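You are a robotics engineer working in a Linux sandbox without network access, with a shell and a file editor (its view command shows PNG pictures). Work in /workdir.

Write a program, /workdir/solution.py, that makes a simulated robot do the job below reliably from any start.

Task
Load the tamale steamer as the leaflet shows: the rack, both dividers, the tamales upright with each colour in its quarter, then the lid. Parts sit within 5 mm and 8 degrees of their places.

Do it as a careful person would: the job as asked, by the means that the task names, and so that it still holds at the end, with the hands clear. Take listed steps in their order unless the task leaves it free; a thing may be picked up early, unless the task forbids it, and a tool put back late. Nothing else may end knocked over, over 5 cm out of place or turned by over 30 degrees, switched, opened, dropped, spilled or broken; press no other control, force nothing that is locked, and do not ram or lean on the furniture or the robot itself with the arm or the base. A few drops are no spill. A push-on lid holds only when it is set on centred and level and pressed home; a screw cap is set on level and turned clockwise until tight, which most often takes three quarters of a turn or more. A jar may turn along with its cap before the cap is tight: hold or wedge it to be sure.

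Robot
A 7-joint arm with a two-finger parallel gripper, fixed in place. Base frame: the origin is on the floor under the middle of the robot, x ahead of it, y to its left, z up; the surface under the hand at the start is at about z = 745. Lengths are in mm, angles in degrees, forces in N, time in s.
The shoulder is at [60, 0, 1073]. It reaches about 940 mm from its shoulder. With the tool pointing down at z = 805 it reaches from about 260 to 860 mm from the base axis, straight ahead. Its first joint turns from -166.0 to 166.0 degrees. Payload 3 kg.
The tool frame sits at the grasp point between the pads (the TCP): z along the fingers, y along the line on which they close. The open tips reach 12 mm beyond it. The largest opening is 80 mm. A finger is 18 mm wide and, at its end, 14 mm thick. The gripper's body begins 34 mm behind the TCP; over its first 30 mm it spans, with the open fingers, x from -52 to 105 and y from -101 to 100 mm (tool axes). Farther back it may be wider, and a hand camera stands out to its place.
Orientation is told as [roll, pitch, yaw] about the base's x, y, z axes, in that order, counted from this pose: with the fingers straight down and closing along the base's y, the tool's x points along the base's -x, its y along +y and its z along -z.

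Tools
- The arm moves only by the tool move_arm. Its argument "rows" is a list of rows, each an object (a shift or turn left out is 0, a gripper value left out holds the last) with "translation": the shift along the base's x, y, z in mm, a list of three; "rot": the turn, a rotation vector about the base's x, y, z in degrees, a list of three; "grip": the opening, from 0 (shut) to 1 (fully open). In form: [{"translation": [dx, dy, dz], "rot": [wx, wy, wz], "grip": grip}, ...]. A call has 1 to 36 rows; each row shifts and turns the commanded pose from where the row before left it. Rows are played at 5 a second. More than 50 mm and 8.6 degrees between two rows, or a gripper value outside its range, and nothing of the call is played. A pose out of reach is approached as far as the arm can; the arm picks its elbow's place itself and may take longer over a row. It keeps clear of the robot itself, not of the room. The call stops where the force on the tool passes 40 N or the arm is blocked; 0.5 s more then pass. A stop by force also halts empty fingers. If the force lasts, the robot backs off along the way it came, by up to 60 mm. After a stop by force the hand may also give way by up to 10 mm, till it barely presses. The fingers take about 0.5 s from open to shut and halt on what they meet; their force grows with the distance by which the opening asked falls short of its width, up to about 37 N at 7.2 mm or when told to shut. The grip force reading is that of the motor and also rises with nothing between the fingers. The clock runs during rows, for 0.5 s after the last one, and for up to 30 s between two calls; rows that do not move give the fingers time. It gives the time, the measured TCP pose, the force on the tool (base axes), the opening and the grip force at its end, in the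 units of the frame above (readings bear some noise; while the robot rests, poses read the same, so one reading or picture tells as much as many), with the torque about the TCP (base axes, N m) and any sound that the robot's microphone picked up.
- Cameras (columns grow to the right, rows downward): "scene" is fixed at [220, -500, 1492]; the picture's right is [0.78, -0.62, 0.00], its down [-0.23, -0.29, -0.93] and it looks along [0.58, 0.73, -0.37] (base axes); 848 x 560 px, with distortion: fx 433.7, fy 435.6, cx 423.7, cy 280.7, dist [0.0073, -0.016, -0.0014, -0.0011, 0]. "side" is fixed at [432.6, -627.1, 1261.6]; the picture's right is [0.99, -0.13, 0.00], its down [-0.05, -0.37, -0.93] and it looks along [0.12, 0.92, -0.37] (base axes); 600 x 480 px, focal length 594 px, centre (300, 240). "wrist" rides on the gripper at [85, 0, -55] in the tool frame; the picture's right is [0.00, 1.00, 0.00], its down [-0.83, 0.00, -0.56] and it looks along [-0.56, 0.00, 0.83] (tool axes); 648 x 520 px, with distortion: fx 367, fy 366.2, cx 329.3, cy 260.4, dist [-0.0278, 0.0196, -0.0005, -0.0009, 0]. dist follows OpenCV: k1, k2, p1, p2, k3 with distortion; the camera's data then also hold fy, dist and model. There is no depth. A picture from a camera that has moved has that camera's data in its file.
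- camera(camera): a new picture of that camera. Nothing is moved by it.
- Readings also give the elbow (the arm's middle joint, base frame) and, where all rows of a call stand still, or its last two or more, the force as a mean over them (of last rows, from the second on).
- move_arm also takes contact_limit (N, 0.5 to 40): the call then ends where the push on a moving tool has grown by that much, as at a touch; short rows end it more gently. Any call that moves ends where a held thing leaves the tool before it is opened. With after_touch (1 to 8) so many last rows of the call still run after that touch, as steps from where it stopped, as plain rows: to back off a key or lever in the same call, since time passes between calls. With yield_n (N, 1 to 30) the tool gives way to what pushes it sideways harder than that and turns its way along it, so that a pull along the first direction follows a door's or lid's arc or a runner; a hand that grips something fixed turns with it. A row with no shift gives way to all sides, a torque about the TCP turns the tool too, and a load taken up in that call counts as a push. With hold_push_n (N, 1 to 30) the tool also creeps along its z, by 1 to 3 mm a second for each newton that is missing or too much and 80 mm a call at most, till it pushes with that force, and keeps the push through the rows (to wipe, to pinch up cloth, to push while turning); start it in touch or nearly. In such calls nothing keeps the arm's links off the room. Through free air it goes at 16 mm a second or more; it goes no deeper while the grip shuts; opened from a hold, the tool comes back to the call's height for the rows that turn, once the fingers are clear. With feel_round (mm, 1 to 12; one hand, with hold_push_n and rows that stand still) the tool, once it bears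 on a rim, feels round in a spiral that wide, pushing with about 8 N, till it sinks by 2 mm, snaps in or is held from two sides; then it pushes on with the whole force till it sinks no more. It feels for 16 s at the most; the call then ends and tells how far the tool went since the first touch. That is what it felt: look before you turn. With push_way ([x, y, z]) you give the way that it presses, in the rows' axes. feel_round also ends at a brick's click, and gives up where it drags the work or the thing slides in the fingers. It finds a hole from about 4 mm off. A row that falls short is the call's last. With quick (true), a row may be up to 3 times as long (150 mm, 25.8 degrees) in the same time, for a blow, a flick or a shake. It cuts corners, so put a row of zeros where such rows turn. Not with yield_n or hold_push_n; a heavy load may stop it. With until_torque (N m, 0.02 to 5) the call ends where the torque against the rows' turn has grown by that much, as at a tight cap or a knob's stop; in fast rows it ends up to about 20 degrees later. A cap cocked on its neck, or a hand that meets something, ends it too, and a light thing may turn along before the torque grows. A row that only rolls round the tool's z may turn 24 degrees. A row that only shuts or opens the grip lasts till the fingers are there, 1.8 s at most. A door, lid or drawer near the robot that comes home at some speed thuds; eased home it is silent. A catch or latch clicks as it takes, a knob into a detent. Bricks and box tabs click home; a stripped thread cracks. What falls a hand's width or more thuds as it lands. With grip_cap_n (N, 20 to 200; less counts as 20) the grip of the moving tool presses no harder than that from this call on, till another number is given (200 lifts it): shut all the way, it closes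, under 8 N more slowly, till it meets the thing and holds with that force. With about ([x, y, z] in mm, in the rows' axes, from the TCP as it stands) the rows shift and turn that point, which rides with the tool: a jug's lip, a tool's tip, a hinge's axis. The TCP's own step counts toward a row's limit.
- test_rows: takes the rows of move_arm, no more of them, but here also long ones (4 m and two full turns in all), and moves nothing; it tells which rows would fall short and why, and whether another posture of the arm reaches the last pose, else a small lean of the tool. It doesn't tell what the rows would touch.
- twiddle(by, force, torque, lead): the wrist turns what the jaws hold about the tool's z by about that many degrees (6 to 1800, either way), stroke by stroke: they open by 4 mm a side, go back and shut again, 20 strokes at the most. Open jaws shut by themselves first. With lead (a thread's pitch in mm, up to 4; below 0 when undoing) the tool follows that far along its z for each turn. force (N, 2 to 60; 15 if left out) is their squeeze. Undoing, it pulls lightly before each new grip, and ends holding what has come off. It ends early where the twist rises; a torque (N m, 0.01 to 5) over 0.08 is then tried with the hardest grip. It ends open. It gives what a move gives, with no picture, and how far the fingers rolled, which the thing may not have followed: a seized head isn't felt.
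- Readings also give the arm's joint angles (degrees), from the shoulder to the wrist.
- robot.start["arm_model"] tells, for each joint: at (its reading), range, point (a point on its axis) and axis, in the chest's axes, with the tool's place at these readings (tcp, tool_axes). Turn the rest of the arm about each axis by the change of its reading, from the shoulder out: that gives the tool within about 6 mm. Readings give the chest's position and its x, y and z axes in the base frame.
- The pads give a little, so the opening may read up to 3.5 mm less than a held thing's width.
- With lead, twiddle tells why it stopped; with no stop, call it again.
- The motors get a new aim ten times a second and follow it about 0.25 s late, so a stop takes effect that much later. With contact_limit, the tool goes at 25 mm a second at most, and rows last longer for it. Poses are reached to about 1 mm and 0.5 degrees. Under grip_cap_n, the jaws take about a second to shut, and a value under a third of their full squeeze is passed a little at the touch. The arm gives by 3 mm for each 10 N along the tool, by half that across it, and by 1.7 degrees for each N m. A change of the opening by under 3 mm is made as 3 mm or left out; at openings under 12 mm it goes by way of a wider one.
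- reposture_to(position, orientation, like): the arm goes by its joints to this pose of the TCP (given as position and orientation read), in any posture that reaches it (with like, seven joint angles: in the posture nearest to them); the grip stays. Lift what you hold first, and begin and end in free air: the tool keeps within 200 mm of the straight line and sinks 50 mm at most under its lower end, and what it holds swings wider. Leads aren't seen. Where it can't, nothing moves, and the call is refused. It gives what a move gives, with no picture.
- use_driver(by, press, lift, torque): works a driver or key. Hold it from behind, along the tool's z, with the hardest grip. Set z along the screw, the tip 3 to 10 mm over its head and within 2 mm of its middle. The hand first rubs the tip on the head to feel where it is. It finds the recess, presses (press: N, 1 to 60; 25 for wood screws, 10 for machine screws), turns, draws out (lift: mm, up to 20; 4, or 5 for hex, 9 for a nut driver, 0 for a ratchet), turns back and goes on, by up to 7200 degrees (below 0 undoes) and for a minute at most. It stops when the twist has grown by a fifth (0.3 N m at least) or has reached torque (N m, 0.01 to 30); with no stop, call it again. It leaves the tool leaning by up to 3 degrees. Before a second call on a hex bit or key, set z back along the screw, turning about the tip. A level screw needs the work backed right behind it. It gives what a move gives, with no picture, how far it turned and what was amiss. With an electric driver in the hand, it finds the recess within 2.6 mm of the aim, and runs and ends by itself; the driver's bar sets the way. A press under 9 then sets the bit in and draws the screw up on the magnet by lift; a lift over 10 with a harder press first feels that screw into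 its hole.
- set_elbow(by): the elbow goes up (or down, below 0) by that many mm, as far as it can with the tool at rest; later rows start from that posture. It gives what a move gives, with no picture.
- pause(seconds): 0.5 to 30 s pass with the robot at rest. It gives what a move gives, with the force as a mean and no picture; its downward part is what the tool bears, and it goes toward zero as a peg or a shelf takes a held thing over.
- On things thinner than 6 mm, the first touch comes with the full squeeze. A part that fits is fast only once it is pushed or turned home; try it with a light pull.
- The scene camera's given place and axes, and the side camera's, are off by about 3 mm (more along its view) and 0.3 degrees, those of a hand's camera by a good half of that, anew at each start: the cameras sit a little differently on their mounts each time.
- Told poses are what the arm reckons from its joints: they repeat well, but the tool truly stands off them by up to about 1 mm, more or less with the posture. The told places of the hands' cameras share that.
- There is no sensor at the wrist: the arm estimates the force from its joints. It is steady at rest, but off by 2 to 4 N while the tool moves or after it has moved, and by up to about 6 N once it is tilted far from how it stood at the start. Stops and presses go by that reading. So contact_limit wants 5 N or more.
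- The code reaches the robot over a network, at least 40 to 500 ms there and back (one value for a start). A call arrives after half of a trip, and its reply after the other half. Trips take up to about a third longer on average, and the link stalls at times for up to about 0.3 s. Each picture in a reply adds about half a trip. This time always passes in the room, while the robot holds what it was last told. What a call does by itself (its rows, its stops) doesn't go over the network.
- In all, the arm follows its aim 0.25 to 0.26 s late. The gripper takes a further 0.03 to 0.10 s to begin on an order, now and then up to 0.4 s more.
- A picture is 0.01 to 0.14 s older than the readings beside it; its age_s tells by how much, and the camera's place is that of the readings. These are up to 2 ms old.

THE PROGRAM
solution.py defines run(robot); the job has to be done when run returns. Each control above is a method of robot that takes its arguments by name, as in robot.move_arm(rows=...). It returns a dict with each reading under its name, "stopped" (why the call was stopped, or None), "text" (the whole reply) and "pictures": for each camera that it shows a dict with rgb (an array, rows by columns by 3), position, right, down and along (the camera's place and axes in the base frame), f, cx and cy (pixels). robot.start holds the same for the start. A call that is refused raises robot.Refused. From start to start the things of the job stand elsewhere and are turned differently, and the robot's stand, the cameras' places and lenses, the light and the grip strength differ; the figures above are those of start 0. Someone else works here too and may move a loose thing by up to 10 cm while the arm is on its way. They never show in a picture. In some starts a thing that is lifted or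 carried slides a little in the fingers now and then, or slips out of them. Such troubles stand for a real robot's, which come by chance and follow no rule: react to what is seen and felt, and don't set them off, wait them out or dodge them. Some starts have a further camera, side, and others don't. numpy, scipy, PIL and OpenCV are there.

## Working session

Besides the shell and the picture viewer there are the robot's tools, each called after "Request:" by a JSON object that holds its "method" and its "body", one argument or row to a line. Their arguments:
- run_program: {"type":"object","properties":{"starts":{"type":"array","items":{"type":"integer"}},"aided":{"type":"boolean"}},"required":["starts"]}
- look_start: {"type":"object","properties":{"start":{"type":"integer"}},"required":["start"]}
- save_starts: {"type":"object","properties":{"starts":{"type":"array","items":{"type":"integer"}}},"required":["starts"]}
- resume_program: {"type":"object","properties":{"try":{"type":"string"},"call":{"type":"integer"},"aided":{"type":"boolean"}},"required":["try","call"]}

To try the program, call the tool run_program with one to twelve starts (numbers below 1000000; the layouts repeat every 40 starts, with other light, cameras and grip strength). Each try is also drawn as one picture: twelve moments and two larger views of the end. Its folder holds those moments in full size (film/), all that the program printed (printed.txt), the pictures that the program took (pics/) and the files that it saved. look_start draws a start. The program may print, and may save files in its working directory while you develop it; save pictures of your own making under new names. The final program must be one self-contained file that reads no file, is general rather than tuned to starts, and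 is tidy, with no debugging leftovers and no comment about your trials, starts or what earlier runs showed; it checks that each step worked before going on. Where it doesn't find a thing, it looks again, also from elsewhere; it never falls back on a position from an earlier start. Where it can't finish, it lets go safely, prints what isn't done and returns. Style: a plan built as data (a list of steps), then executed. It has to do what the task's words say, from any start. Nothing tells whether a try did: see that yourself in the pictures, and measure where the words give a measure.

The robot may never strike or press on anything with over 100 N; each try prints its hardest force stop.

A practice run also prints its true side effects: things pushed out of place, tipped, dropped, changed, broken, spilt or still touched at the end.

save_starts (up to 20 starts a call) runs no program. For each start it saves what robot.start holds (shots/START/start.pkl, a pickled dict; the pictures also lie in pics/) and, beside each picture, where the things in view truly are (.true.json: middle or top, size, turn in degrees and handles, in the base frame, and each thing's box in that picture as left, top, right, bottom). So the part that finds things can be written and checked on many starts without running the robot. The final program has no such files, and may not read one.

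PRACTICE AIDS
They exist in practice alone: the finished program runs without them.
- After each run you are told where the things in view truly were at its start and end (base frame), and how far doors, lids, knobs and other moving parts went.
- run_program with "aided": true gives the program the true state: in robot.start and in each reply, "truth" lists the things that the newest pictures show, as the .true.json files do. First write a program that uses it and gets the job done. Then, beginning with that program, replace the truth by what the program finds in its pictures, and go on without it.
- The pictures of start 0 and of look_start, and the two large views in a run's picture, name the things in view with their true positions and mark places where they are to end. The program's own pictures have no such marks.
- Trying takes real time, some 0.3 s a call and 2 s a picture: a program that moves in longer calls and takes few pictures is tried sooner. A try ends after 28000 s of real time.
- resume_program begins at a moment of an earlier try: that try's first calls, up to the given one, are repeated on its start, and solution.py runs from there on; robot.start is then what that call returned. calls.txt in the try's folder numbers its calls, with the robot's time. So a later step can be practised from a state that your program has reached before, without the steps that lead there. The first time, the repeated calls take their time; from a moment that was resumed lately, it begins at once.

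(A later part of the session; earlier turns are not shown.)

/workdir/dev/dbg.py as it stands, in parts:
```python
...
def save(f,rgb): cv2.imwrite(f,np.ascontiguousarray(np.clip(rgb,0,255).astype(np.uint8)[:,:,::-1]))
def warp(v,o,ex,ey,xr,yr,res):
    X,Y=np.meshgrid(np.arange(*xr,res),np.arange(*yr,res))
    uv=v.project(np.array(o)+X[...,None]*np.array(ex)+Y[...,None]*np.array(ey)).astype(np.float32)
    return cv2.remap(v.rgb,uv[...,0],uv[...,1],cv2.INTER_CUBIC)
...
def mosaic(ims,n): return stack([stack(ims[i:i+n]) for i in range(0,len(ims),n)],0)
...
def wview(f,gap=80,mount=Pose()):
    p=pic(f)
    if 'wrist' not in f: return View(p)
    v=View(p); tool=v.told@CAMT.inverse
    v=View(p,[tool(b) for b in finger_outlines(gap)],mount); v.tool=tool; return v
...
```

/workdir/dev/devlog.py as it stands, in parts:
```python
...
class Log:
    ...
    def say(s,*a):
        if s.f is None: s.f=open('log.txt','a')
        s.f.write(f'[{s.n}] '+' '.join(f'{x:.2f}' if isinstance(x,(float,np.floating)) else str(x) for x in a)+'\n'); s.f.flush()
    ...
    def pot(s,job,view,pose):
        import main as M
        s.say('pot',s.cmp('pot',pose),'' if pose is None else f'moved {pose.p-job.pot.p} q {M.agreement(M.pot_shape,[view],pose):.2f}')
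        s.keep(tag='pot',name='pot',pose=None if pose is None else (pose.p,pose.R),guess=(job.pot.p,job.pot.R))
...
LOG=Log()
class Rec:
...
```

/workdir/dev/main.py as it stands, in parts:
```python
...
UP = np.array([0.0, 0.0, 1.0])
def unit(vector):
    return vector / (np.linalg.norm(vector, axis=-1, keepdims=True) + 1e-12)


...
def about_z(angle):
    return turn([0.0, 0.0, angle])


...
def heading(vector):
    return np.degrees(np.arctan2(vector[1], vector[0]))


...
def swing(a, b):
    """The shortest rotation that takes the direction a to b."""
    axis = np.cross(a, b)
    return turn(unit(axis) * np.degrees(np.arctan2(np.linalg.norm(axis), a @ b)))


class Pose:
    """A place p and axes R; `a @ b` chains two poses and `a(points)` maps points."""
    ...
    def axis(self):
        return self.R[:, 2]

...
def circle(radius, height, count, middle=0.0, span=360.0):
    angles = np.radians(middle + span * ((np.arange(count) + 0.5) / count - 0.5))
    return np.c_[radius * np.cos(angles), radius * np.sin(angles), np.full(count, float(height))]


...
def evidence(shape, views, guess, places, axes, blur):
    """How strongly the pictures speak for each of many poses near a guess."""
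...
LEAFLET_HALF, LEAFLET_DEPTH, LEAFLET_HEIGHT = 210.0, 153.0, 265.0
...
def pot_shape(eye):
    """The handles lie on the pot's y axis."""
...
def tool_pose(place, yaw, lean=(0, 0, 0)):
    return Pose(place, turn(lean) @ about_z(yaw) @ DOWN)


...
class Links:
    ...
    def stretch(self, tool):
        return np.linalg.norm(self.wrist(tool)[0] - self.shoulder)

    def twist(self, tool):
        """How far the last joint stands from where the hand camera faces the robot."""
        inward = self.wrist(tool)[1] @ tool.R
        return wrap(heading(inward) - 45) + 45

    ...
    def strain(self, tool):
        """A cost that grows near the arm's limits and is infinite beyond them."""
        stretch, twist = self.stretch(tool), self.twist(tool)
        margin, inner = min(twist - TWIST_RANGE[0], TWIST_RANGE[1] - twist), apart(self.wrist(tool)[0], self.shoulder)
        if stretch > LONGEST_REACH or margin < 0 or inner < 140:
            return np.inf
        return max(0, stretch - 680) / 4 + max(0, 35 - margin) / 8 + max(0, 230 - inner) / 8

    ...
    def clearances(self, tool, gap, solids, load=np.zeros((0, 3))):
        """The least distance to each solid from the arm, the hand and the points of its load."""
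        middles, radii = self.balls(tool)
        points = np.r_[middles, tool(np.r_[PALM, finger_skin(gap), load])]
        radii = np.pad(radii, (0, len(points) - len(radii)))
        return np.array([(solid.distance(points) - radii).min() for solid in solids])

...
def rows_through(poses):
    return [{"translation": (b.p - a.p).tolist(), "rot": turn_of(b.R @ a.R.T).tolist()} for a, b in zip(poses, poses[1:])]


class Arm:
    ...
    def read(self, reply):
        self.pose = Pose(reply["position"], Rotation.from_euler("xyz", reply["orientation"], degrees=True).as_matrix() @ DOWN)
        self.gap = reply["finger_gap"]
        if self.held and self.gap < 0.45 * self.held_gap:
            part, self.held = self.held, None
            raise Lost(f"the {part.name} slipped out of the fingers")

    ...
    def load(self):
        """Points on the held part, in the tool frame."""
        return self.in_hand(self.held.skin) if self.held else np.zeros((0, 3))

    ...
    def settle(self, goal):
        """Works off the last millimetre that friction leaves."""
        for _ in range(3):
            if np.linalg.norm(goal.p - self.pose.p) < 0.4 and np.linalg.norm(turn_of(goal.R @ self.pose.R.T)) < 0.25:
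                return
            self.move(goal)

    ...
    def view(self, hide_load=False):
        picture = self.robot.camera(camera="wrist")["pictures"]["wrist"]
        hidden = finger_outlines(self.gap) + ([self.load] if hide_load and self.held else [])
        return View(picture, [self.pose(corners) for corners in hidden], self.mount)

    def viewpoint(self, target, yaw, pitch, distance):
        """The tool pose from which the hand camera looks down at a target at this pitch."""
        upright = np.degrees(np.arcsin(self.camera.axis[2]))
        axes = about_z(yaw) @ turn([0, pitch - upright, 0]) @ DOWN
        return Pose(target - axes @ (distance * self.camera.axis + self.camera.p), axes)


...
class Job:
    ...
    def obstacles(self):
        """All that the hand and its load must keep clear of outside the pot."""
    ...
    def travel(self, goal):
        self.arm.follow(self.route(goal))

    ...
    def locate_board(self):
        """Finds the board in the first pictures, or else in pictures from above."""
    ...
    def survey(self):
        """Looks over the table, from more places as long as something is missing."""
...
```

```bash
cd /workdir; cat dev/build.py dev/wrapper.py dev/devlog.py dev/dbg.py dev/tile.py dev/summ2.py
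```

```text
import glob,sys
_src=''.join(open(f).read() for f in sorted(glob.glob('/workdir/dev/src/*.py')))
_dev=_src+'\nfrom devlog import LOG\n'
import os
if not os.path.exists('/workdir/dev/main.py') or open('/workdir/dev/main.py').read()!=_dev: open('/workdir/dev/main.py','w').write(_dev)
open('/workdir/dev/final.py','w').write(''.join(l for l in _src.splitlines(True) if not l.rstrip().endswith('#DEV')))
import sys; sys.path.insert(0,'/workdir/dev')
import main, devlog, time
def run(robot):
    t=time.time(); c=time.process_time()
    try: main.run(devlog.Rec(robot))
    finally: devlog.LOG.say('end real',time.time()-t,'cpu',time.process_time()-c)
import numpy as np, pickle, json, time
np.set_printoptions(precision=1,suppress=True,linewidth=200)
class Log:
    def __init__(s): s.f=None; s.n=0; s.truth=None; s.pics=[]; s.job=None; s.t0=time.time(); s.seen={}
    def say(s,*a):
        if s.f is None: s.f=open('log.txt','a')
        s.f.write(f'[{s.n}] '+' '.join(f'{x:.2f}' if isinstance(x,(float,np.floating)) else str(x) for x in a)+'\n'); s.f.flush()
    def move(s,arm,r,goal,opt):
        import main as M
        R=M.Rotation.from_euler('xyz',r['orientation'],degrees=True).as_matrix()@M.DOWN
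        s.say('  mv',np.array(r['position']),'err',np.array(r['position'])-goal.p,float(np.linalg.norm(M.turn_of(R@goal.R.T))),'F',np.array(r['force']),'gap',r['finger_gap'],opt or '',('STOP '+r['stopped'][:110]) if r['stopped'] else '', ('SOUND '+str(r.get('sound')) if 'sound' in r else ''), *[k for k in r if k not in KNOWN])
    def true(s,name,p):
        c=[t for t in (s.truth or []) if all(w in t['name'] for w in name.split())]
        return min(c,key=lambda t:np.linalg.norm(np.array(t['centre'])-p)) if c else None
    def cmp(s,name,pose):
        if pose is None: return 'NONE'
        h={'rack':36,'divider':45,'tamale':50,'lid':23.5,'pot':67.5}[name.split()[-1]]; c=pose((0,0,h)); t=s.true(name,c)
        out=f'{c} yaw {pose.yaw:.1f} tilt {pose.tilt:.1f}'
        if t: out+=f" | true {c-t['centre']} dyaw {(pose.yaw-t['yaw']+45)%90-45:.1f} tilt {t['tilt']}"
        return out
    def keep(s,**k):
        if s.pics: s.pics[-1].setdefault('fits',[]).append(k); pickle.dump(s.pics,open('pics.pkl','wb'))
    def part(s,tag,part,view,pose,arm=None):
        import main as M
        x=''
        if pose is not None:
            if arm is not None:
                a=arm.pose.inverse@pose; x=f'slid {a((0,0,50))-arm.in_hand((0,0,50))} {M.turn_of(a.R@arm.in_hand.R.T)}'
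            elif tag in('check','slot'): r=s.job.pot.inverse@pose; x=f'inpot {r.p} {M.wrap(r.yaw,90):.1f}'
            elif part.pose: x=f'moved {pose.p-part.pose.p}'
        s.say(tag,part.name,s.cmp(part.name,pose),x)
        g=(arm.pose@arm.in_hand) if arm else part.pose
        s.keep(tag=tag,name=part.name,pose=None if pose is None else (pose.p,pose.R),guess=None if g is None else (g.p,g.R))
    def pot(s,job,view,pose):
        import main as M
        s.say('pot',s.cmp('pot',pose),'' if pose is None else f'moved {pose.p-job.pot.p} q {M.agreement(M.pot_shape,[view],pose):.2f}')
        s.keep(tag='pot',name='pot',pose=None if pose is None else (pose.p,pose.R),guess=(job.pot.p,job.pot.R))
    def world(s,job):
        s.truth=[t for L in s.seen.values() for t in L]
        s.say('world pot',s.cmp('pot',job.pot),'leaflet',job.leaflet and job.board.inverse(job.leaflet.p))
        for p in job.parts:
            if not p.loaded: s.say('world',p.name,s.cmp(p.name,p.pose))
KNOWN={'stopped','text','time_s','position','orientation','force','torque','finger_gap','gripper_force','joint angles','elbow','chest position','chest axes','pictures','truth'}
LOG=Log()
class Rec:
    def __init__(s,robot): s.r=robot; s.start=robot.start; s.Refused=robot.Refused
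    def __getattr__(s,k):
        f=getattr(s.r,k)
        def g(**kw):
            r=f(**kw); LOG.n+=1
            if k=='camera':
                LOG.truth=r.get('truth'); LOG.seen[LOG.n]=LOG.truth or []; a=LOG.job.arm
                LOG.pics.append(dict(n=LOG.n,cam=kw['camera'],truth=LOG.truth,gap=a.gap,tool=(a.pose.p,a.pose.R),mount=(a.mount.p,a.mount.R),held=a.held and a.held.name,in_hand=a.held and (a.in_hand.p,a.in_hand.R)))
            if k=='test_rows' and 'fall short' in r['text']: LOG.say('  test',r['text'][:200])
            return r
        return g
import sys,json,glob,pickle,numpy as np,cv2
sys.path.insert(0,'/workdir/dev')
exec(open('/workdir/dev/build.py').read())
from main import *
from cam import stack,grid
def pic(f):
    f=f.replace('.png','').replace('.json','')
    d=json.load(open(f+'.json')); d['rgb']=cv2.imread(f+'.png')[:,:,::-1].copy(); return d
def save(f,rgb): cv2.imwrite(f,np.ascontiguousarray(np.clip(rgb,0,255).astype(np.uint8)[:,:,::-1]))
def warp(v,o,ex,ey,xr,yr,res):
    X,Y=np.meshgrid(np.arange(*xr,res),np.arange(*yr,res))
    uv=v.project(np.array(o)+X[...,None]*np.array(ex)+Y[...,None]*np.array(ey)).astype(np.float32)
    return cv2.remap(v.rgb,uv[...,0],uv[...,1],cv2.INTER_CUBIC)
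def draw(v,items,sc=2,crop=False,gain=1.0):
    im=cv2.resize(np.clip(v.rgb*gain,0,255).astype(np.uint8),None,fx=sc,fy=sc,interpolation=cv2.INTER_CUBIC); U=[]
    for shape,pose in items:
        for f in shape(pose.inverse(v.camera.p)):
            uv=(v.project(pose(f.points))+.5)*sc-.5; U.append(uv)
            c=(0,255,0) if isinstance(f,Lines) else (255,0,255) if f.weight>0 else (0,255,255)
            for u in uv: cv2.circle(im,(int(round(u[0]*8)),int(round(u[1]*8))),8,c,-1,cv2.LINE_AA,3)
    if crop and U:
        U=np.concatenate(U); a=np.maximum(U.min(0)-25,0).astype(int); b=(U.max(0)+25).astype(int); im=im[a[1]:b[1],a[0]:b[0]]
    return im
def mosaic(ims,n): return stack([stack(ims[i:i+n]) for i in range(0,len(ims),n)],0)
def dataset(run):
    L=json.load(open(run+'/log.json')); F=[f for f in sorted(glob.glob(run+'/pics/*.png')) if '/000_' not in f]
    assert len(L)==len(F),(len(L),len(F))
    for l,f in zip(L,F): l['file']=f
    return L
_cz=np.array([-0.563,0,0.8264]); CAMT=Pose([85,0,-55],np.c_[[0,1,0],np.cross(_cz,[0,1,0]),_cz])
def wview(f,gap=80,mount=Pose()):
    p=pic(f)
    if 'wrist' not in f: return View(p)
    v=View(p); tool=v.told@CAMT.inverse
    v=View(p,[tool(b) for b in finger_outlines(gap)],mount); v.tool=tool; return v
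def tpose(t):
    return Pose(np.array(t['centre'])-UP*t['size'][2]/2,about_z(t['yaw']))
def tget(L,n):
    return [t for t in L if n in t['name']]
np.set_printoptions(precision=2,suppress=True,linewidth=200)
def mount(s):
    M=pickle.load(open('/workdir/dev/mounts.pkl','rb')); return Pose(*M[s])
import sys, cv2, numpy as np
out=sys.argv[1]; n=int(sys.argv[2]); sc=float(sys.argv[3]); fs=sys.argv[4:]
ims=[cv2.resize(cv2.imread(f),None,fx=sc,fy=sc,interpolation=cv2.INTER_CUBIC if sc>1 else cv2.INTER_AREA) for f in fs]
for i,f in zip(ims,fs): cv2.putText(i,f.split('/')[-1][:-4],(5,18),0,0.55,(0,255,255),2)
h=max(i.shape[0] for i in ims); w=max(i.shape[1] for i in ims)
ims=[cv2.copyMakeBorder(i,0,h-i.shape[0],0,w-i.shape[1],0) for i in ims]
while len(ims)%n: ims.append(np.zeros_like(ims[0]))
cv2.imwrite(out,np.vstack([np.hstack(ims[i:i+n]) for i in range(0,len(ims),n)]))
import pickle, json, numpy as np
def things(s):
    out=[]
    for c in ['scene','side','wrist']:
        try: T=json.load(open(f'shots/{s}/pics/000_{c}.true.json'))['things']
        except: continue
        for t in T:
            if not any(o['name']==t['name'] and np.allclose(o['centre'],t['centre'],atol=2) for o in out): out.append(t)
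    return out
if __name__=='__main__':
  for s in range(40):
    T=things(s)
    g=lambda n:[t for t in T if n in t['name']]
    ld=g('lower')[0]; a=np.radians(ld['yaw']); R=np.array([[np.cos(a),np.sin(a)],[-np.sin(a),np.cos(a)]])
    o=np.array(ld['centre'][:2])+R.T@np.array([335,-75])
    L=lambda t:tuple(int(x) for x in np.round(R@(np.array(t['centre'][:2])-o)))
    Y=lambda t:int((t['yaw']-ld['yaw']+180)%360-180)
    far=max(np.hypot(t['centre'][0]-60,t['centre'][1]) for t in T if 'leaf' not in t['name'])
    print(s,'yaw',int(ld['yaw']),'o',o.round().astype(int),'pot',L(g('pot')[0]),Y(g('pot')[0]),'rack',L(g('rack')[0]),g('rack')[0]['tilt'],'lid',L(g('lid')[0]),g('lid')[0]['tilt'],'up',L(g('upper')[0]),Y(g('upper')[0]),'leaf',[(L(t),Y(t)) for t in g('leaf')],'far',int(far),
      'n',len(g('frozen')),'odd',[(t['name'].split()[1],L(t),t['tilt'],t['foot_top_z']) for t in g('frozen') if t['tilt']>0])
```

```bash
cd /workdir; ls runs/012_start21 runs/012_start21/pics | head -80; cat runs/012_start21/log.txt | cut -c1-220 | tail -50; cat runs/012_start21/printed.txt
```

```text
runs/012_start21:
calls.txt
film
film.png
log.txt
pics
pics.pkl
printed.txt
solution.py

runs/012_start21/pics:
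000_scene.json
000_scene.png
000_side.json
000_side.png
000_wrist.json
000_wrist.png
004_wrist.json
004_wrist.png
007_wrist.json
007_wrist.png
011_wrist.json
011_wrist.png
016_wrist.json
016_wrist.png
020_wrist.json
020_wrist.png
024_wrist.json
024_wrist.png
029_wrist.json
029_wrist.png
033_wrist.json
033_wrist.png
047_wrist.json
047_wrist.png
064_wrist.json
064_wrist.png
069_wrist.json
069_wrist.png
082_wrist.json
082_wrist.png
[23] grip rack load 1.29 [ 0.  0. 75.] 444.05 43.84
[24]   mv [137.8 526.3 902.7] err [-0.   0.3 -0.2] 0.31 F [-0.9  0.3  1.1] gap 80.00    joints allow a turn about the tool's z of
[25] hover rack [136.2 525.  789.1] yaw -54.5 tilt 0.2 | true [ 0.2 -1.  -0.9] dyaw -0.5 tilt 0 moved [-1.7 -1.3  0.2]
[26]   mv [137.9 526.2 902.9] err [ 0.1 -0.1  0.2] 0.00 F [-0.9  0.3  1.1] gap 42.10 {'grip': 42}   mean force joints allow a turn about the tool's z of
[27]   mv [135.8 525.1 862.8] err [-0.3  0.2 -0.3] 0.17 F [ 0.2 -0.7  0. ] gap 42.10    joints allow a turn about the tool's z of
[28]   mv [136.3 525.5 828.1] err [ 0.2  0.6 -0. ] 0.31 F [-0.6  0.8  1.4] gap 42.10 {'contact_limit': 7.0}   joints allow a turn about the tool's z of
[29]   mv [136.1 524.4 828.2] err [ 0.  -0.5  0.1] 0.37 F [0.  1.4 0.3] gap 42.10    joints allow a turn about the tool's z of
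[30]   mv [136.5 525.2 828. ] err [ 0.4  0.3 -0.1] 0.31 F [-1.1  1.  -0.2] gap 42.10    joints allow a turn about the tool's z of
[31]   mv [135.6 524.8 827.8] err [-0.5 -0.1 -0.3] 0.28 F [-0.8  1.4  0.7] gap 42.10    joints allow a turn about the tool's z of
[32]   mv [135.5 525.  828. ] err [-0.1  0.2  0.2] 0.10 F [-1.   0.6  1.8] gap 21.90 {'grip': 0}   mean force joints allow a turn about the tool's z of
[33]   mv [135.4 524.9 858.2] err [-0.1 -0.1  0.2] 0.00 F [-0.7  0.7 -1.6] gap 21.90    joints allow a turn about the tool's z of
[35]   mv [428.1 298.6 981.4] err [ 0.2 -0.1  0.4] 0.16 F [-1.4 -0.3 -1. ] gap 21.40    joints allow a turn about the tool's z of
[36] held rack [428.3 298.  935.3] yaw -136.1 tilt 0.1 | true [ 0.3 -1.  -0.7] dyaw -0.1 tilt 0 slid [ 0.3 -0.6  7.1] [-0.1  0.1  0.1]
[36] pot [427.9 298.7 821.5] yaw -46.2 tilt 0.0 | true [-0.1 -1.3  0.5] dyaw -1.2 tilt 0 moved [0. 0. 0.] q 0.10
[37]   mv [427.9 299.4 980.7] err [ 0.3  0.1 -0.7] 0.38 F [-0.7 -0.3 -0.7] gap 21.40    joints allow a turn about the tool's z of
[38]   mv [427.5 299.4 981.4] err [-0.1  0.1  0.7] 0.33 F [-1.1  1.  -0.8] gap 21.40    joints allow a turn about the tool's z of
[39]   mv [427.7 299.4 980.6] err [ 0.1  0.1 -0.1] 0.25 F [-1.3  1.1 -1.2] gap 21.40    joints allow a turn about the tool's z of
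[40]   mv [427.6 299.4 980.7] err [0.  0.1 0. ] 0.25 F [-1.3  1.1 -1.3] gap 21.40    joints allow a turn about the tool's z of
[41]   mv [426.9 298.8 858.3] err [-0.7 -0.5  0.6] 0.33 F [-1.  -1.2 -0.4] gap 21.40 {'contact_limit': 7.0}   joints allow a turn about the tool's z of
[42]   mv [427.6 300.  857.1] err [ 0.   0.7 -0.6] 0.21 F [-1.4 -0.7 -1.3] gap 21.40    joints allow a turn about the tool's z of
[43]   mv [427.9 298.  858.2] err [ 0.3 -1.3  0.5] 0.31 F [-0.8 -0.6 -1.5] gap 21.40    joints allow a turn about the tool's z of
[44]   mv [427.3 299.8 857.6] err [-0.3  0.5 -0.1] 0.31 F [-1.  0. -2.] gap 21.40    joints allow a turn about the tool's z of
[45]   mv [427.4 299.7 857.7] err [ 0.1 -0.1  0.1] 0.00 F [-1.   0.  -0.8] gap 33.60 {'grip': 34}   mean force joints allow a turn about the tool's z of
[46]   mv [426.9 299.7 902.5] err [-0.5  0.  -0.2] 0.00 F [-1.4  1.5 -0.9] gap 33.60    joints allow a turn about the tool's z of
[48]   mv [ 452.3  319.5 1037.7] err [ 0.4  0.1 -0.1] 0.48 F [-0.6  1.1 -0.5] gap 33.60    joints allow a turn about the tool's z of
[49]   mv [ 452.2  319.4 1037.9] err [-0.1 -0.1  0.2] 0.10 F [-0.7  1.1 -0.5] gap 80.00 {'grip': 80.0}   mean force joints allow a turn about the tool's z of
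[50] pot [427.9 298.6 821.5] yaw -46.4 tilt 0.0 | true [-0.1 -1.4  0.5] dyaw -1.4 tilt 0 moved [0. 0. 0.] q 0.64
[50] check rack [427.6 298.6 793.1] yaw -135.9 tilt 0.3 | true [-0.4 -1.4 -0.9] dyaw 0.1 tilt 0 inpot [-0.2 -0.   3.1] 0.4
[50] == put the lower divider in
[51] grip lower divider load 1.38 [ 0.  0. 81.] 528.74 62.37
[52]   mv [244.1 588.6 909.8] err [ 0.7  0.6 -0.2] 0.56 F [-1.3  0.7  0.1] gap 80.00    joints allow a turn about the tool's z of
[53] hover lower divider [239. 594. 799.] yaw -45.6 tilt 0.0 | true [-5.  4.  0.] dyaw -0.6 tilt 0 moved [-4.4  6.   0. ]
[54]   mv [244.2 588.4 909.9] err [ 0.1 -0.2  0.1] 0.00 F [-1.2  0.7  0. ] gap 22.30 {'grip': 22}   mean force joints allow a turn about the tool's z of
[55]   mv [238.2 593.9 869.8] err [-0.8 -0.1 -0.2] 0.44 F [-0.7  0.7 -0.8] gap 22.30    joints allow a turn about the tool's z of
[56]   mv [239.1 593.4 834.8] err [ 0.1 -0.6 -0.2] 0.31 F [-1.   0.3  1.2] gap 22.30 {'contact_limit': 7.0}   joints allow a turn about the tool's z of
[57]   mv [239.5 594.3 834.9] err [ 0.5  0.3 -0.1] 0.33 F [-1.4 -0.5  0.3] gap 22.30    joints allow a turn about the tool's z of
[58]   mv [239.1 593.1 834.8] err [ 0.1 -0.9 -0.2] 0.33 F [-1.3 -0.4  0. ] gap 22.30    joints allow a turn about the tool's z of
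[59]   mv [238.6 594.2 834.9] err [-0.4  0.2 -0.1] 0.31 F [-1.8  0.   1.2] gap 22.30    joints allow a turn about the tool's z of
[60]   mv [239.1 594.6 835.2] err [0.5 0.4 0.3] 0.54 F [-1.6  1.2  0.3] gap 1.60 {'grip': 0}   mean force joints allow a turn about the tool's z of
[61]   mv [239.5 594.7 865.7] err [0.4 0.1 0.5] 0.14 F [-1.   0.3 -1. ] gap 1.60    joints allow a turn about the tool's z of
[63]   mv [427.3 298.4 987.1] err [-0.6 -0.2  0.1] 0.27 F [-0.6  0.8 -1.6] gap 1.60    joints allow a turn about the tool's z of
[64] pot [427.7 299.2 821.5] yaw -46.4 tilt 0.0 | true [-0.3 -0.8  0.5] dyaw -1.4 tilt 0 moved [-0.2  0.6  0. ] q 0.52
[64] slot rack [428.  298.7 792.9] yaw -135.9 tilt 0.3 | true [ 0.  -1.3 -1.1] dyaw 0.1 tilt 0 inpot [0.6 0.1 2.9] 0.4
[65]   mv [428.7 299.1 986.5] err [ 0.5  0.3 -0.6] 0.25 F [-1.   0.3 -1. ] gap 1.60    joints allow a turn about the tool's z of
[66]   mv [427.9 299.9 951.5] err [-0.3  1.1 34.5] 0.35 F [-0.9  1.5 -0.9] gap 1.60 {'contact_limit': 7.0} STOP stopped in row 9: the force on the tool changed by as much as was asked; the commanded pose now lies on the 
[67]   mv [428.3 298.9 959.9] err [ 0.4 -1.   0.4] 0.10 F [-1.3  0.1 -1.7] gap 1.60    joints allow a turn about the tool's z of
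[68]   mv [428.2 299.4 947.8] err [-0.   0.6 30.8] 0.36 F [-0.9  0.4  0.2] gap 1.60 {'contact_limit': 7.0} STOP stopped in row 4: the force on the tool changed by as much as was asked; the commanded pose now lies on the 
[69]   mv [428.4 299.2 956.3] err [ 0.2 -0.2  0.5] 0.14 F [-2.7  1.2 -2.2] gap 1.60    joints allow a turn about the tool's z of
[69] SETBACK something is in the way, 31 mm above the goal
[69] end real 198.35 cpu 22.75
put the lower divider in: something is in the way, 31 mm above the goal
```

```bash
cd /workdir; python3 dev/tile.py dev/m1.png 2 1.2 runs/012_start21/pics/069_wrist.png runs/012_start21/pics/082_wrist.png runs/012_start21/pics/047_wrist.png runs/012_start21/pics/064_wrist.png; cat runs/012_start21/calls.txt | tail -30 | cut -c1-150
```

```text
40 90.7 s move_arm
41 96.5 s move_arm
42 97.8 s move_arm
43 98.9 s move_arm
44 100.1 s move_arm
45 101.4 s move_arm
46 104.2 s move_arm
47 104.5 s test_rows
48 107.5 s move_arm
49 109.2 s move_arm
50 109.5 s camera
51 111.1 s test_rows
52 117.5 s move_arm
53 117.7 s camera
54 120.8 s move_arm
55 122.8 s move_arm
56 124.9 s move_arm
57 126.1 s move_arm
58 127.2 s move_arm
59 128.4 s move_arm
60 129.7 s move_arm
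61 131.9 s move_arm
62 132.2 s test_rows
63 138.8 s move_arm
64 139.0 s camera
65 140.8 s move_arm
66 143.4 s move_arm
67 144.6 s move_arm
68 146.2 s move_arm
69 147.3 s move_arm
```

View /workdir/dev/m1.png

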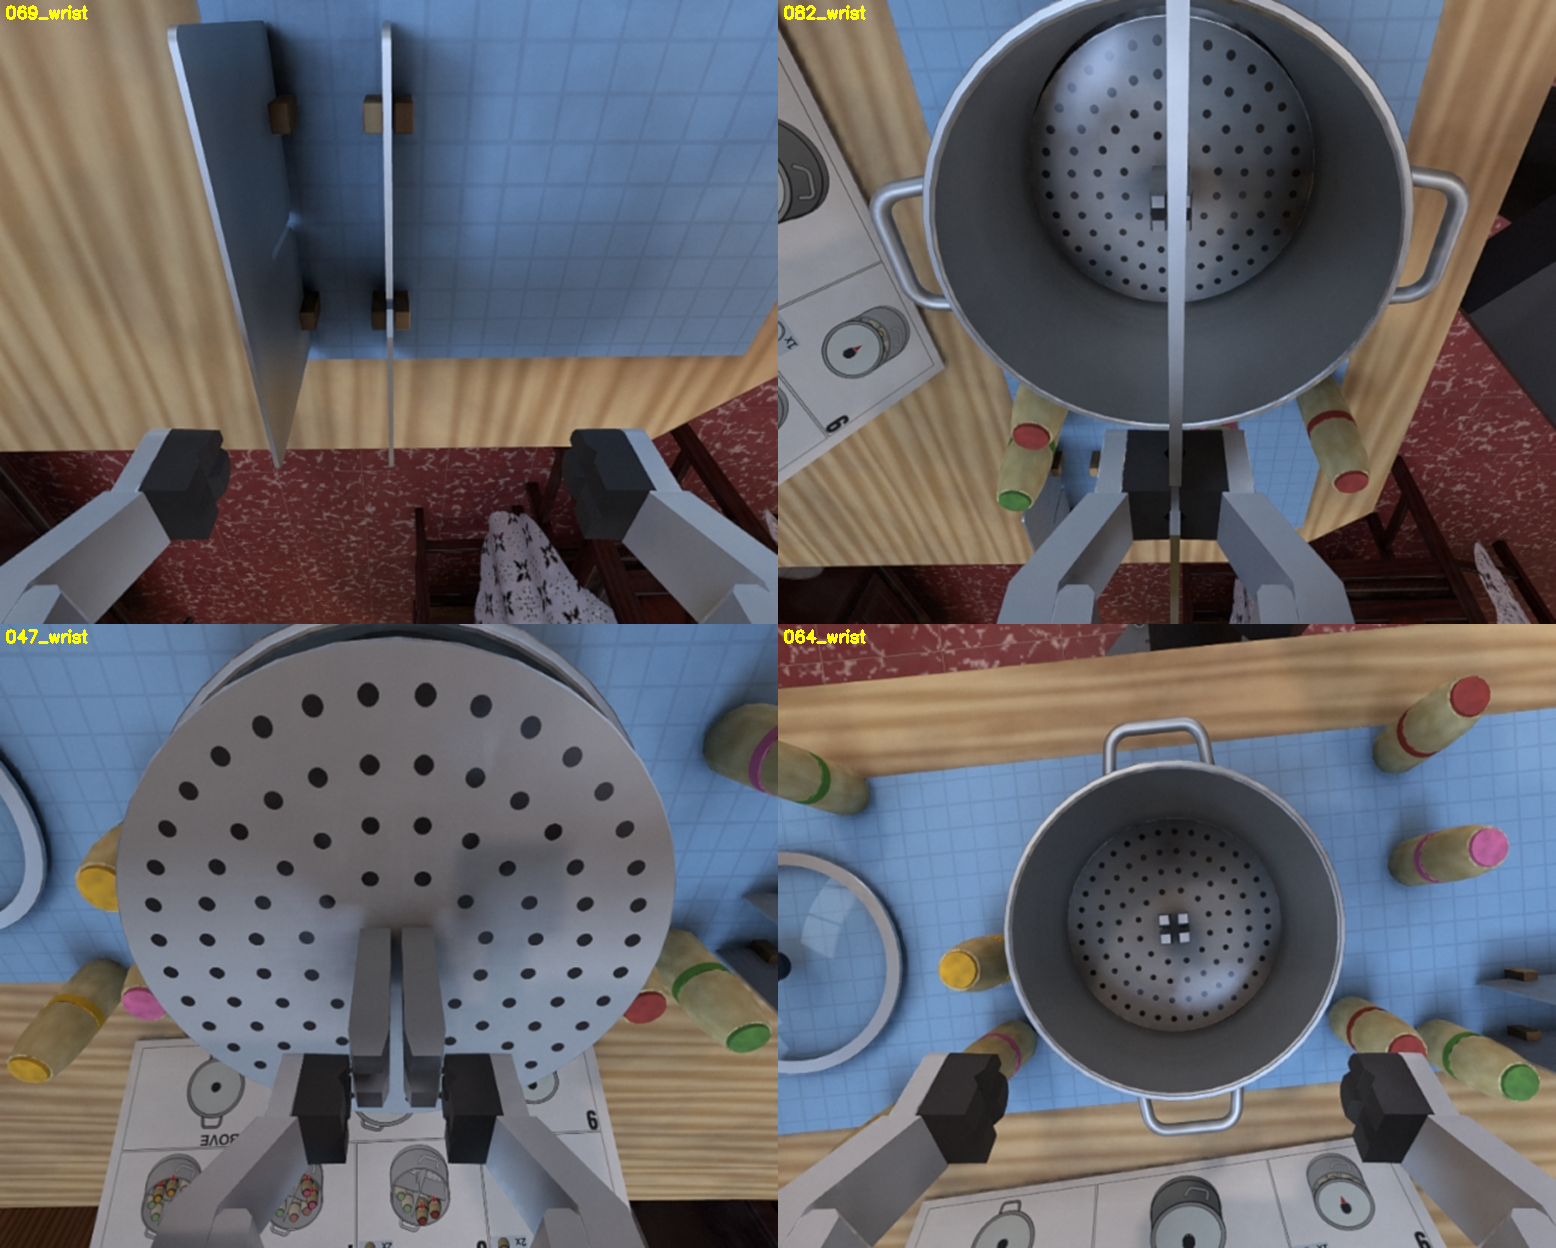

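View /workdir/runs/012_start21/film.png

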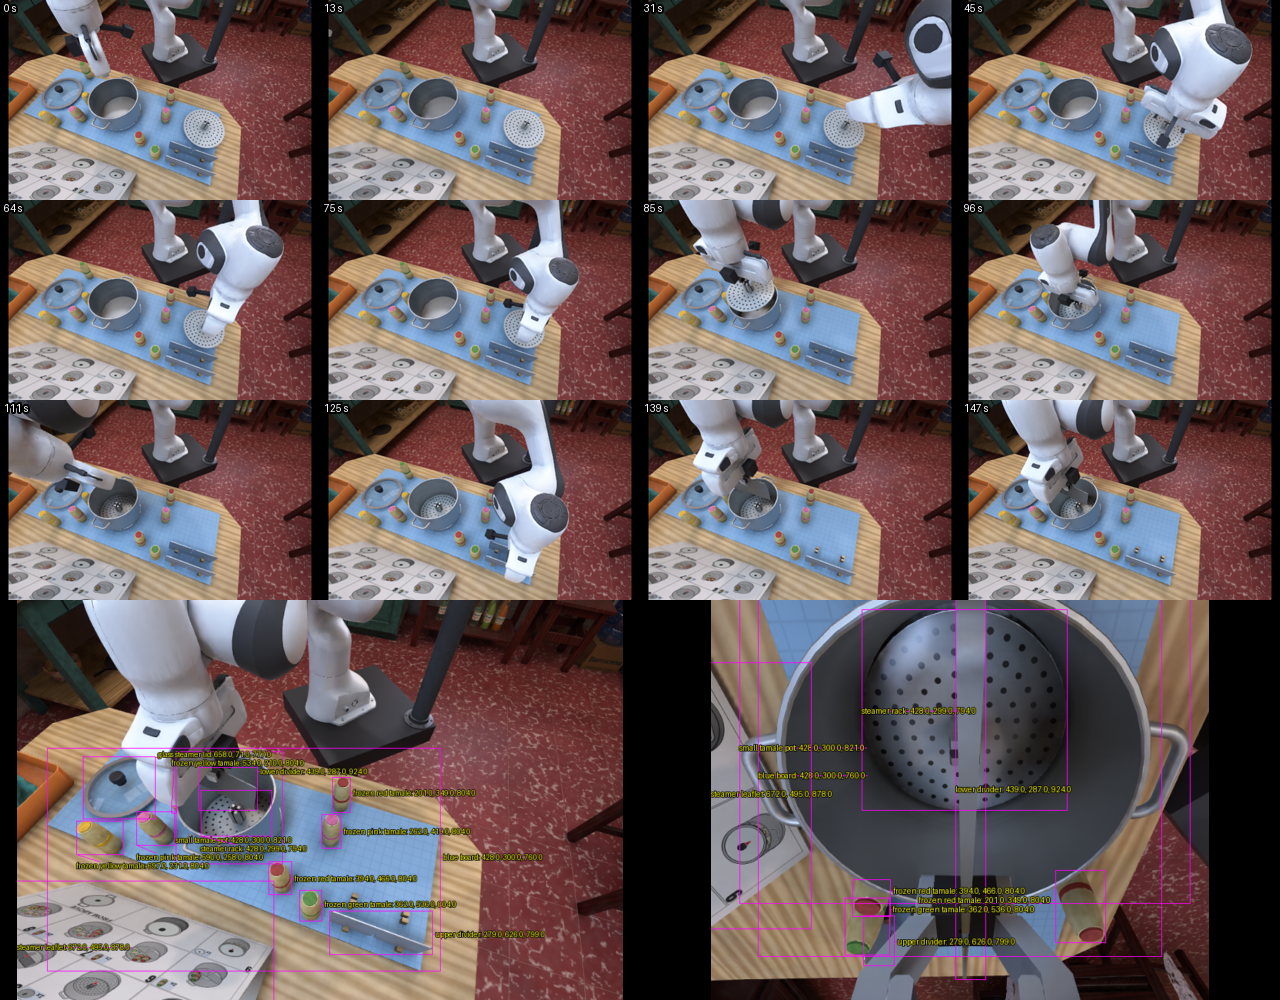

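```bash
cd /workdir; python3 - <<'E'
import pickle,numpy as np
P=pickle.load(open('runs/012_start21/pics.pkl','rb'))
for p in P[-5:]:
    print(p['n'],p['held'],np.round(p['tool'][0],1))
    for t in p['truth']:
        if 'divider' in t['name'] or 'rack' in t['name']: print('   ',t)
E
sed -n 1,60p runs/012_start21/log.txt | grep -v '  mv' | cut -c1-200
```

```text
25 None [137.8 526.3 902.7]
    {'name': 'steamer rack', 'centre': [136.0, 526.0, 790.0], 'size': [169.0, 169.0, 72.0], 'yaw': -144.0, 'tilt': 0, 'foot_top_z': [754.0, 826.0]}
    {'name': 'lower divider', 'centre': [244.0, 590.0, 799.0], 'size': [166.0, 2.0, 90.0], 'yaw': -45.0, 'tilt': 0, 'foot_top_z': [754.0, 844.0]}
    {'name': 'upper divider', 'centre': [279.0, 626.0, 799.0], 'size': [166.0, 2.0, 90.0], 'yaw': -45.0, 'tilt': 0, 'foot_top_z': [754.0, 844.0]}
36 rack [428.1 298.6 981.4]
    {'name': 'steamer rack', 'centre': [428.0, 299.0, 936.0], 'size': [169.0, 169.0, 72.0], 'yaw': 134.0, 'tilt': 0, 'foot_top_z': [900.0, 973.0]}
    {'name': 'lower divider', 'centre': [244.0, 590.0, 799.0], 'size': [166.0, 2.0, 90.0], 'yaw': -45.0, 'tilt': 0, 'foot_top_z': [754.0, 844.0]}
    {'name': 'upper divider', 'centre': [279.0, 626.0, 799.0], 'size': [166.0, 2.0, 90.0], 'yaw': -45.0, 'tilt': 0, 'foot_top_z': [754.0, 844.0]}
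50 None [ 452.2  319.4 1037.9]
    {'name': 'steamer rack', 'centre': [428.0, 300.0, 794.0], 'size': [169.0, 169.0, 72.0], 'yaw': 134.0, 'tilt': 0, 'foot_top_z': [758.0, 830.0]}
    {'name': 'lower divider', 'centre': [244.0, 590.0, 799.0], 'size': [166.0, 2.0, 90.0], 'yaw': -45.0, 'tilt': 0, 'foot_top_z': [754.0, 844.0]}
    {'name': 'upper divider', 'centre': [279.0, 626.0, 799.0], 'size': [166.0, 2.0, 90.0], 'yaw': -45.0, 'tilt': 0, 'foot_top_z': [754.0, 844.0]}
53 None [244.1 588.6 909.8]
    {'name': 'steamer rack', 'centre': [428.0, 300.0, 794.0], 'size': [169.0, 169.0, 72.0], 'yaw': 134.0, 'tilt': 0, 'foot_top_z': [758.0, 830.0]}
    {'name': 'lower divider', 'centre': [244.0, 590.0, 799.0], 'size': [166.0, 2.0, 90.0], 'yaw': -45.0, 'tilt': 0, 'foot_top_z': [754.0, 844.0]}
    {'name': 'upper divider', 'centre': [279.0, 626.0, 799.0], 'size': [166.0, 2.0, 90.0], 'yaw': -45.0, 'tilt': 0, 'foot_top_z': [754.0, 844.0]}
64 lower divider [427.3 298.4 987.1]
    {'name': 'steamer rack', 'centre': [428.0, 300.0, 794.0], 'size': [169.0, 169.0, 72.0], 'yaw': 134.0, 'tilt': 0, 'foot_top_z': [758.0, 830.0]}
    {'name': 'lower divider', 'centre': [432.0, 294.0, 950.0], 'size': [166.0, 2.0, 90.0], 'yaw': -46.0, 'tilt': 0, 'foot_top_z': [905.0, 996.0]}
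    {'name': 'upper divider', 'centre': [279.0, 626.0, 799.0], 'size': [166.0, 2.0, 90.0], 'yaw': -45.0, 'tilt': 0, 'foot_top_z': [754.0, 844.0]}
[0] == find the board
[0] == find the parts
[9] world pot [427.3 297.8 821.5] yaw -45.3 tilt 0.0 | true [-0.7 -2.2  0.5] dyaw -0.3 tilt 0 leaflet [ 41.3 211.7  -9. ]
[9] world rack [135.3 523.7 790.1] yaw -54.5 tilt 0.0 | true [-0.7 -2.3  0.1] dyaw -0.5 tilt 0
[9] world lower divider [243.4 588.  799. ] yaw -45.0 tilt 0.0 | true [-0.6 -2.   0. ] dyaw 0.0 tilt 0
[9] world upper divider [278.4 622.6 799. ] yaw -44.9 tilt 0.0 | true [-0.6 -3.4  0. ] dyaw 0.1 tilt 0
[9] world green tamale [361.3 533.2 804. ] yaw 0.0 tilt 0.0 | true [-0.7 -2.8  0. ] dyaw -45.0 tilt 0
[9] world green tamale [513.8  17.3 804. ] yaw 0.0 tilt 0.0 | true [-1.2 -2.7  0. ] dyaw 44.0 tilt 0
[9] world red tamale [200.6 347.2 804. ] yaw 0.0 tilt 0.0 | true [-0.4 -1.8  0. ] dyaw -2.0 tilt 0
[9] world red tamale [393.7 463.6 804. ] yaw 0.0 tilt 0.0 | true [-0.3 -2.4  0. ] dyaw 34.0 tilt 0
[9] world pink tamale [261.8 417.4 804. ] yaw 0.0 tilt 0.0 | true [-0.2 -1.6  0. ] dyaw 43.0 tilt 0
[9] world pink tamale [590.  255.3 804. ] yaw 0.0 tilt 0.0 | true [ 0.  -2.7  0. ] dyaw 16.0 tilt 0
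[9] world yellow tamale [533. 207. 804.] yaw 0.0 tilt 0.0 | true [-1. -3.  0.] dyaw -16.0 tilt 0
[9] world yellow tamale [695.8 228.  804. ] yaw 0.0 tilt 0.0 | true [-1.2 -3.   0. ] dyaw 24.0 tilt 0
[9] world lid [657.9  66.7 778.5] yaw -45.1 tilt 1.2 | true [-0.1 -4.3  1.5] dyaw -0.1 tilt 0
[9] == check the hand camera
[18] mount [-0.1  1.1  1.2] [-0.1  0.1  0. ] 0.43
[18] == put the rack in
[22] pot [427.9 298.7 821.5] yaw -46.2 tilt 0.0 | true [-0.1 -1.3  0.5] dyaw -1.2 tilt 0 moved [0. 0. 0.] q 0.63
[23] grip rack load 1.29 [ 0.  0. 75.] 444.05 43.84
[25] hover rack [136.2 525.  789.1] yaw -54.5 tilt 0.2 | true [ 0.2 -1.  -0.9] dyaw -0.5 tilt 0 moved [-1.7 -1.3  0.2]
[36] held rack [428.3 298.  935.3] yaw -136.1 tilt 0.1 | true [ 0.3 -1.  -0.7] dyaw -0.1 tilt 0 slid [ 0.3 -0.6  7.1] [-0.1  0.1  0.1]
[36] pot [427.9 298.7 821.5] yaw -46.2 tilt 0.0 | true [-0.1 -1.3  0.5] dyaw -1.2 tilt 0 moved [0. 0. 0.] q 0.10
[50] pot [427.9 298.6 821.5] yaw -46.4 tilt 0.0 | true [-0.1 -1.4  0.5] dyaw -1.4 tilt 0 moved [0. 0. 0.] q 0.64
[50] check rack [427.6 298.6 793.1] yaw -135.9 tilt 0.3 | true [-0.4 -1.4 -0.9] dyaw 0.1 tilt 0 inpot [-0.2 -0.   3.1] 0.4
[50] == put the lower divider in
[51] grip lower divider load 1.38 [ 0.  0. 81.] 528.74 62.37
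[53] hover lower divider [239. 594. 799.] yaw -45.6 tilt 0.0 | true [-5.  4.  0.] dyaw -0.6 tilt 0 moved [-4.4  6.   0. ]
```

View /workdir/dev/page.png

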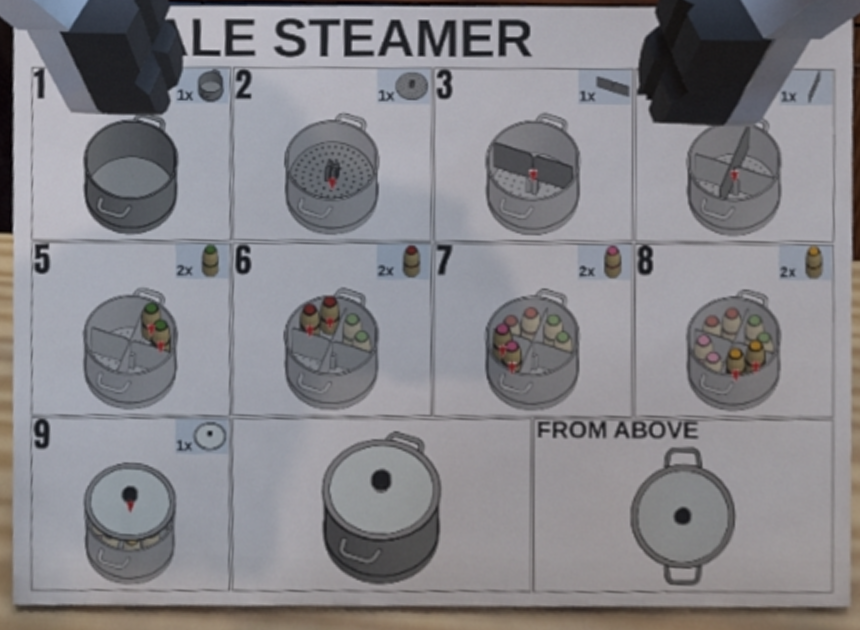

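```bash
cd /workdir; cat > dev/t1.py <<'E'
from dbg import *
def rviews(run):
    P=pickle.load(open(run+'/pics.pkl','rb')); F=[f for f in sorted(glob.glob(run+'/pics/*.png')) if '/000_' not in f]
    return P,F
P,F=rviews('/workdir/runs/012_start21')
ims=[]
for p,f in zip(P,F):
    for k in p.get('fits',[]):
        if k['tag']=='pot' and not p['held']:
            v=wview(f,p['gap'],Pose(*p['mount'])); pose=Pose(*k['pose'])
            for yaw in np.arange(-3,3.1,0.5):
                q=pose@Pose(R=about_z(yaw)); print(f'{q.yaw:.1f}:{evidence(pot_shape,[v],q,q.p[None],q.R[None],0.7)[0]:.1f}',end=' ')
            print()
            q=Pose(pose.p,about_z(-45))
            for s in (1,-1):
                w=warp(v,q((0,s*110,112)),q.R[:,0]*s,q.R[:,1]*s,(-45,45),(-25,25),0.125).copy()
                for ft in pot_shape(None)[2:]:
                    for pt in ft.points:
                        if pt[1]*s>0: cv2.circle(w,(int((pt[0]*s+45)*8),int((pt[1]*s-110+25)*8)),2,(0,255,0),-1)
                ims.append(w)
save('/workdir/dev/m1.png',mosaic(ims,2))
E
cd dev; python3 t1.py
```

```text
-49.2:75.6 -48.7:78.6 -48.2:79.3 -47.7:74.9 -47.2:75.9 -46.7:85.5 -46.2:90.5 -45.7:83.3 -45.2:81.9 -44.7:83.2 -44.2:83.2 -43.7:78.5 -43.2:72.4 
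-49.4:80.2 -48.9:83.1 -48.4:87.6 -47.9:82.4 -47.4:78.7 -46.9:85.4 -46.4:92.5 -45.9:89.0 -45.4:86.0 -44.9:86.4 -44.4:89.5 -43.9:87.1 -43.4:80.6 
```

View /workdir/dev/m1.png

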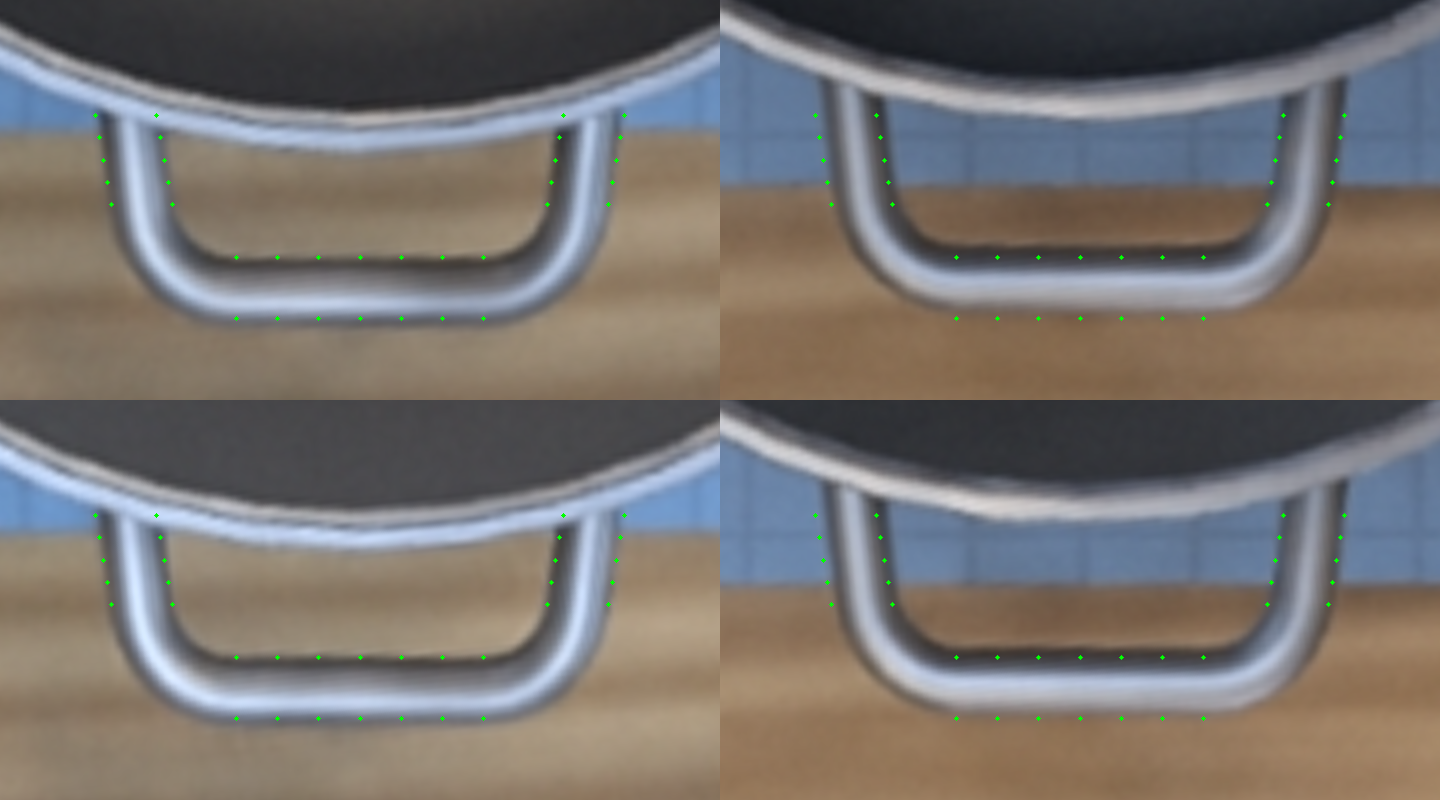

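```bash
cd /workdir; sed -i "s/^KNOWN={/KNOWN={\"joints allow a turn about the tool's z of\",'mean force',/" dev/devlog.py
cat > dev/exp1.py <<'E'
import sys; sys.path.insert(0,'/workdir/dev')
from main import *
import devlog, time
def run(robot):
    t0=time.time()
    robot=devlog.Rec(robot); job=Job(robot); LOG.job=job; arm=job.arm
    LOG.say('start',time.strftime('%X'))
    job.locate_board(); job.survey()
    # leaflet close-ups
    page = job.leaflet @ Pose(R=swing(UP, unit(np.array([0, LEAFLET_DEPTH, LEAFLET_HEIGHT]))))
    for x,z in ((150,135),(-50,135)):
        for dist in (150,):
            try:
                tgt=page((x,0,z))
                tool=arm.viewpoint(tgt,job.leaflet.yaw+90+180,150,dist)
                LOG.say('clear',job.links.clearances(tool,80,job.obstacles()).min(),job.links.strain(tool),job.links.stretch(tool),job.links.twist(tool))
                best=None
                for yaw,pitch,d in itertools.product((90,270),(30,45,60,75,90,105,120,135,150),(130,160,190,220)):
                    tool=arm.viewpoint(tgt,job.leaflet.yaw+yaw,pitch,d)
                    cam=tool@arm.camera
                    res=d/max(1e-3,(cam.axis@page.R[:,1]))**0.7
                    if np.isfinite(job.links.strain(tool)) and job.links.clearances(tool,80,job.obstacles()).min()>20 and (best is None or res<best[0]): best=(res,tool,yaw,pitch,d)
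                LOG.say('best',best and best[2:])
                job.travel(best[1]); arm.view()
            except Exception as e: LOG.say('fail',repr(e))
    # settling
    home=tool_pose(job.pot.p+(0,0,300),heading(job.pot.p))
    job.travel(home); arm.settle(home)
    rng=np.random.default_rng(0); cmd=np.zeros(3); p0=arm.pose.p.copy()
    def go(d,n,still=0,**k):
        nonlocal cmd
        rows=[{'translation':(np.array(d)/n).tolist(),'rot':[0,0,0]}]*n+[{'translation':[0,0,0],'rot':[0,0,0]}]*still
        before=arm.pose.p.copy(); r=robot.move_arm(rows=rows,**k); arm.read(r); cmd=cmd+d
        LOG.say('cmd',np.round(d,1),n,still,k,'moved',arm.pose.p-before,'err',arm.pose.p-p0-cmd,'t',r['time_s'])
    for i in range(3): go(np.zeros(3),1)
    for i in range(8): go(rng.normal(0,0.6,3),2)
    for i in range(4): go(np.array([0.5,0,0]),2)
    for i in range(4): go(np.array([0,0.5,0]),2)
    for i in range(6): go(rng.normal(0,15,3),4)
    for i in range(6): go(rng.normal(0,15,3),4,3)
    for i in range(3):
        go(np.array([0,0,-40.]),8,contact_limit=7); go(np.array([0,0,40.]),4)
    r=robot.move_arm(rows=[{'translation':[0,0,1.],'rot':[0,0,0]}]); LOG.say(r['text'])
    LOG.say('end',time.strftime('%X'),time.time()-t0)
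E
cp dev/exp1.py solution.py; python3 dev/build.py
```

```text
(no output)
```

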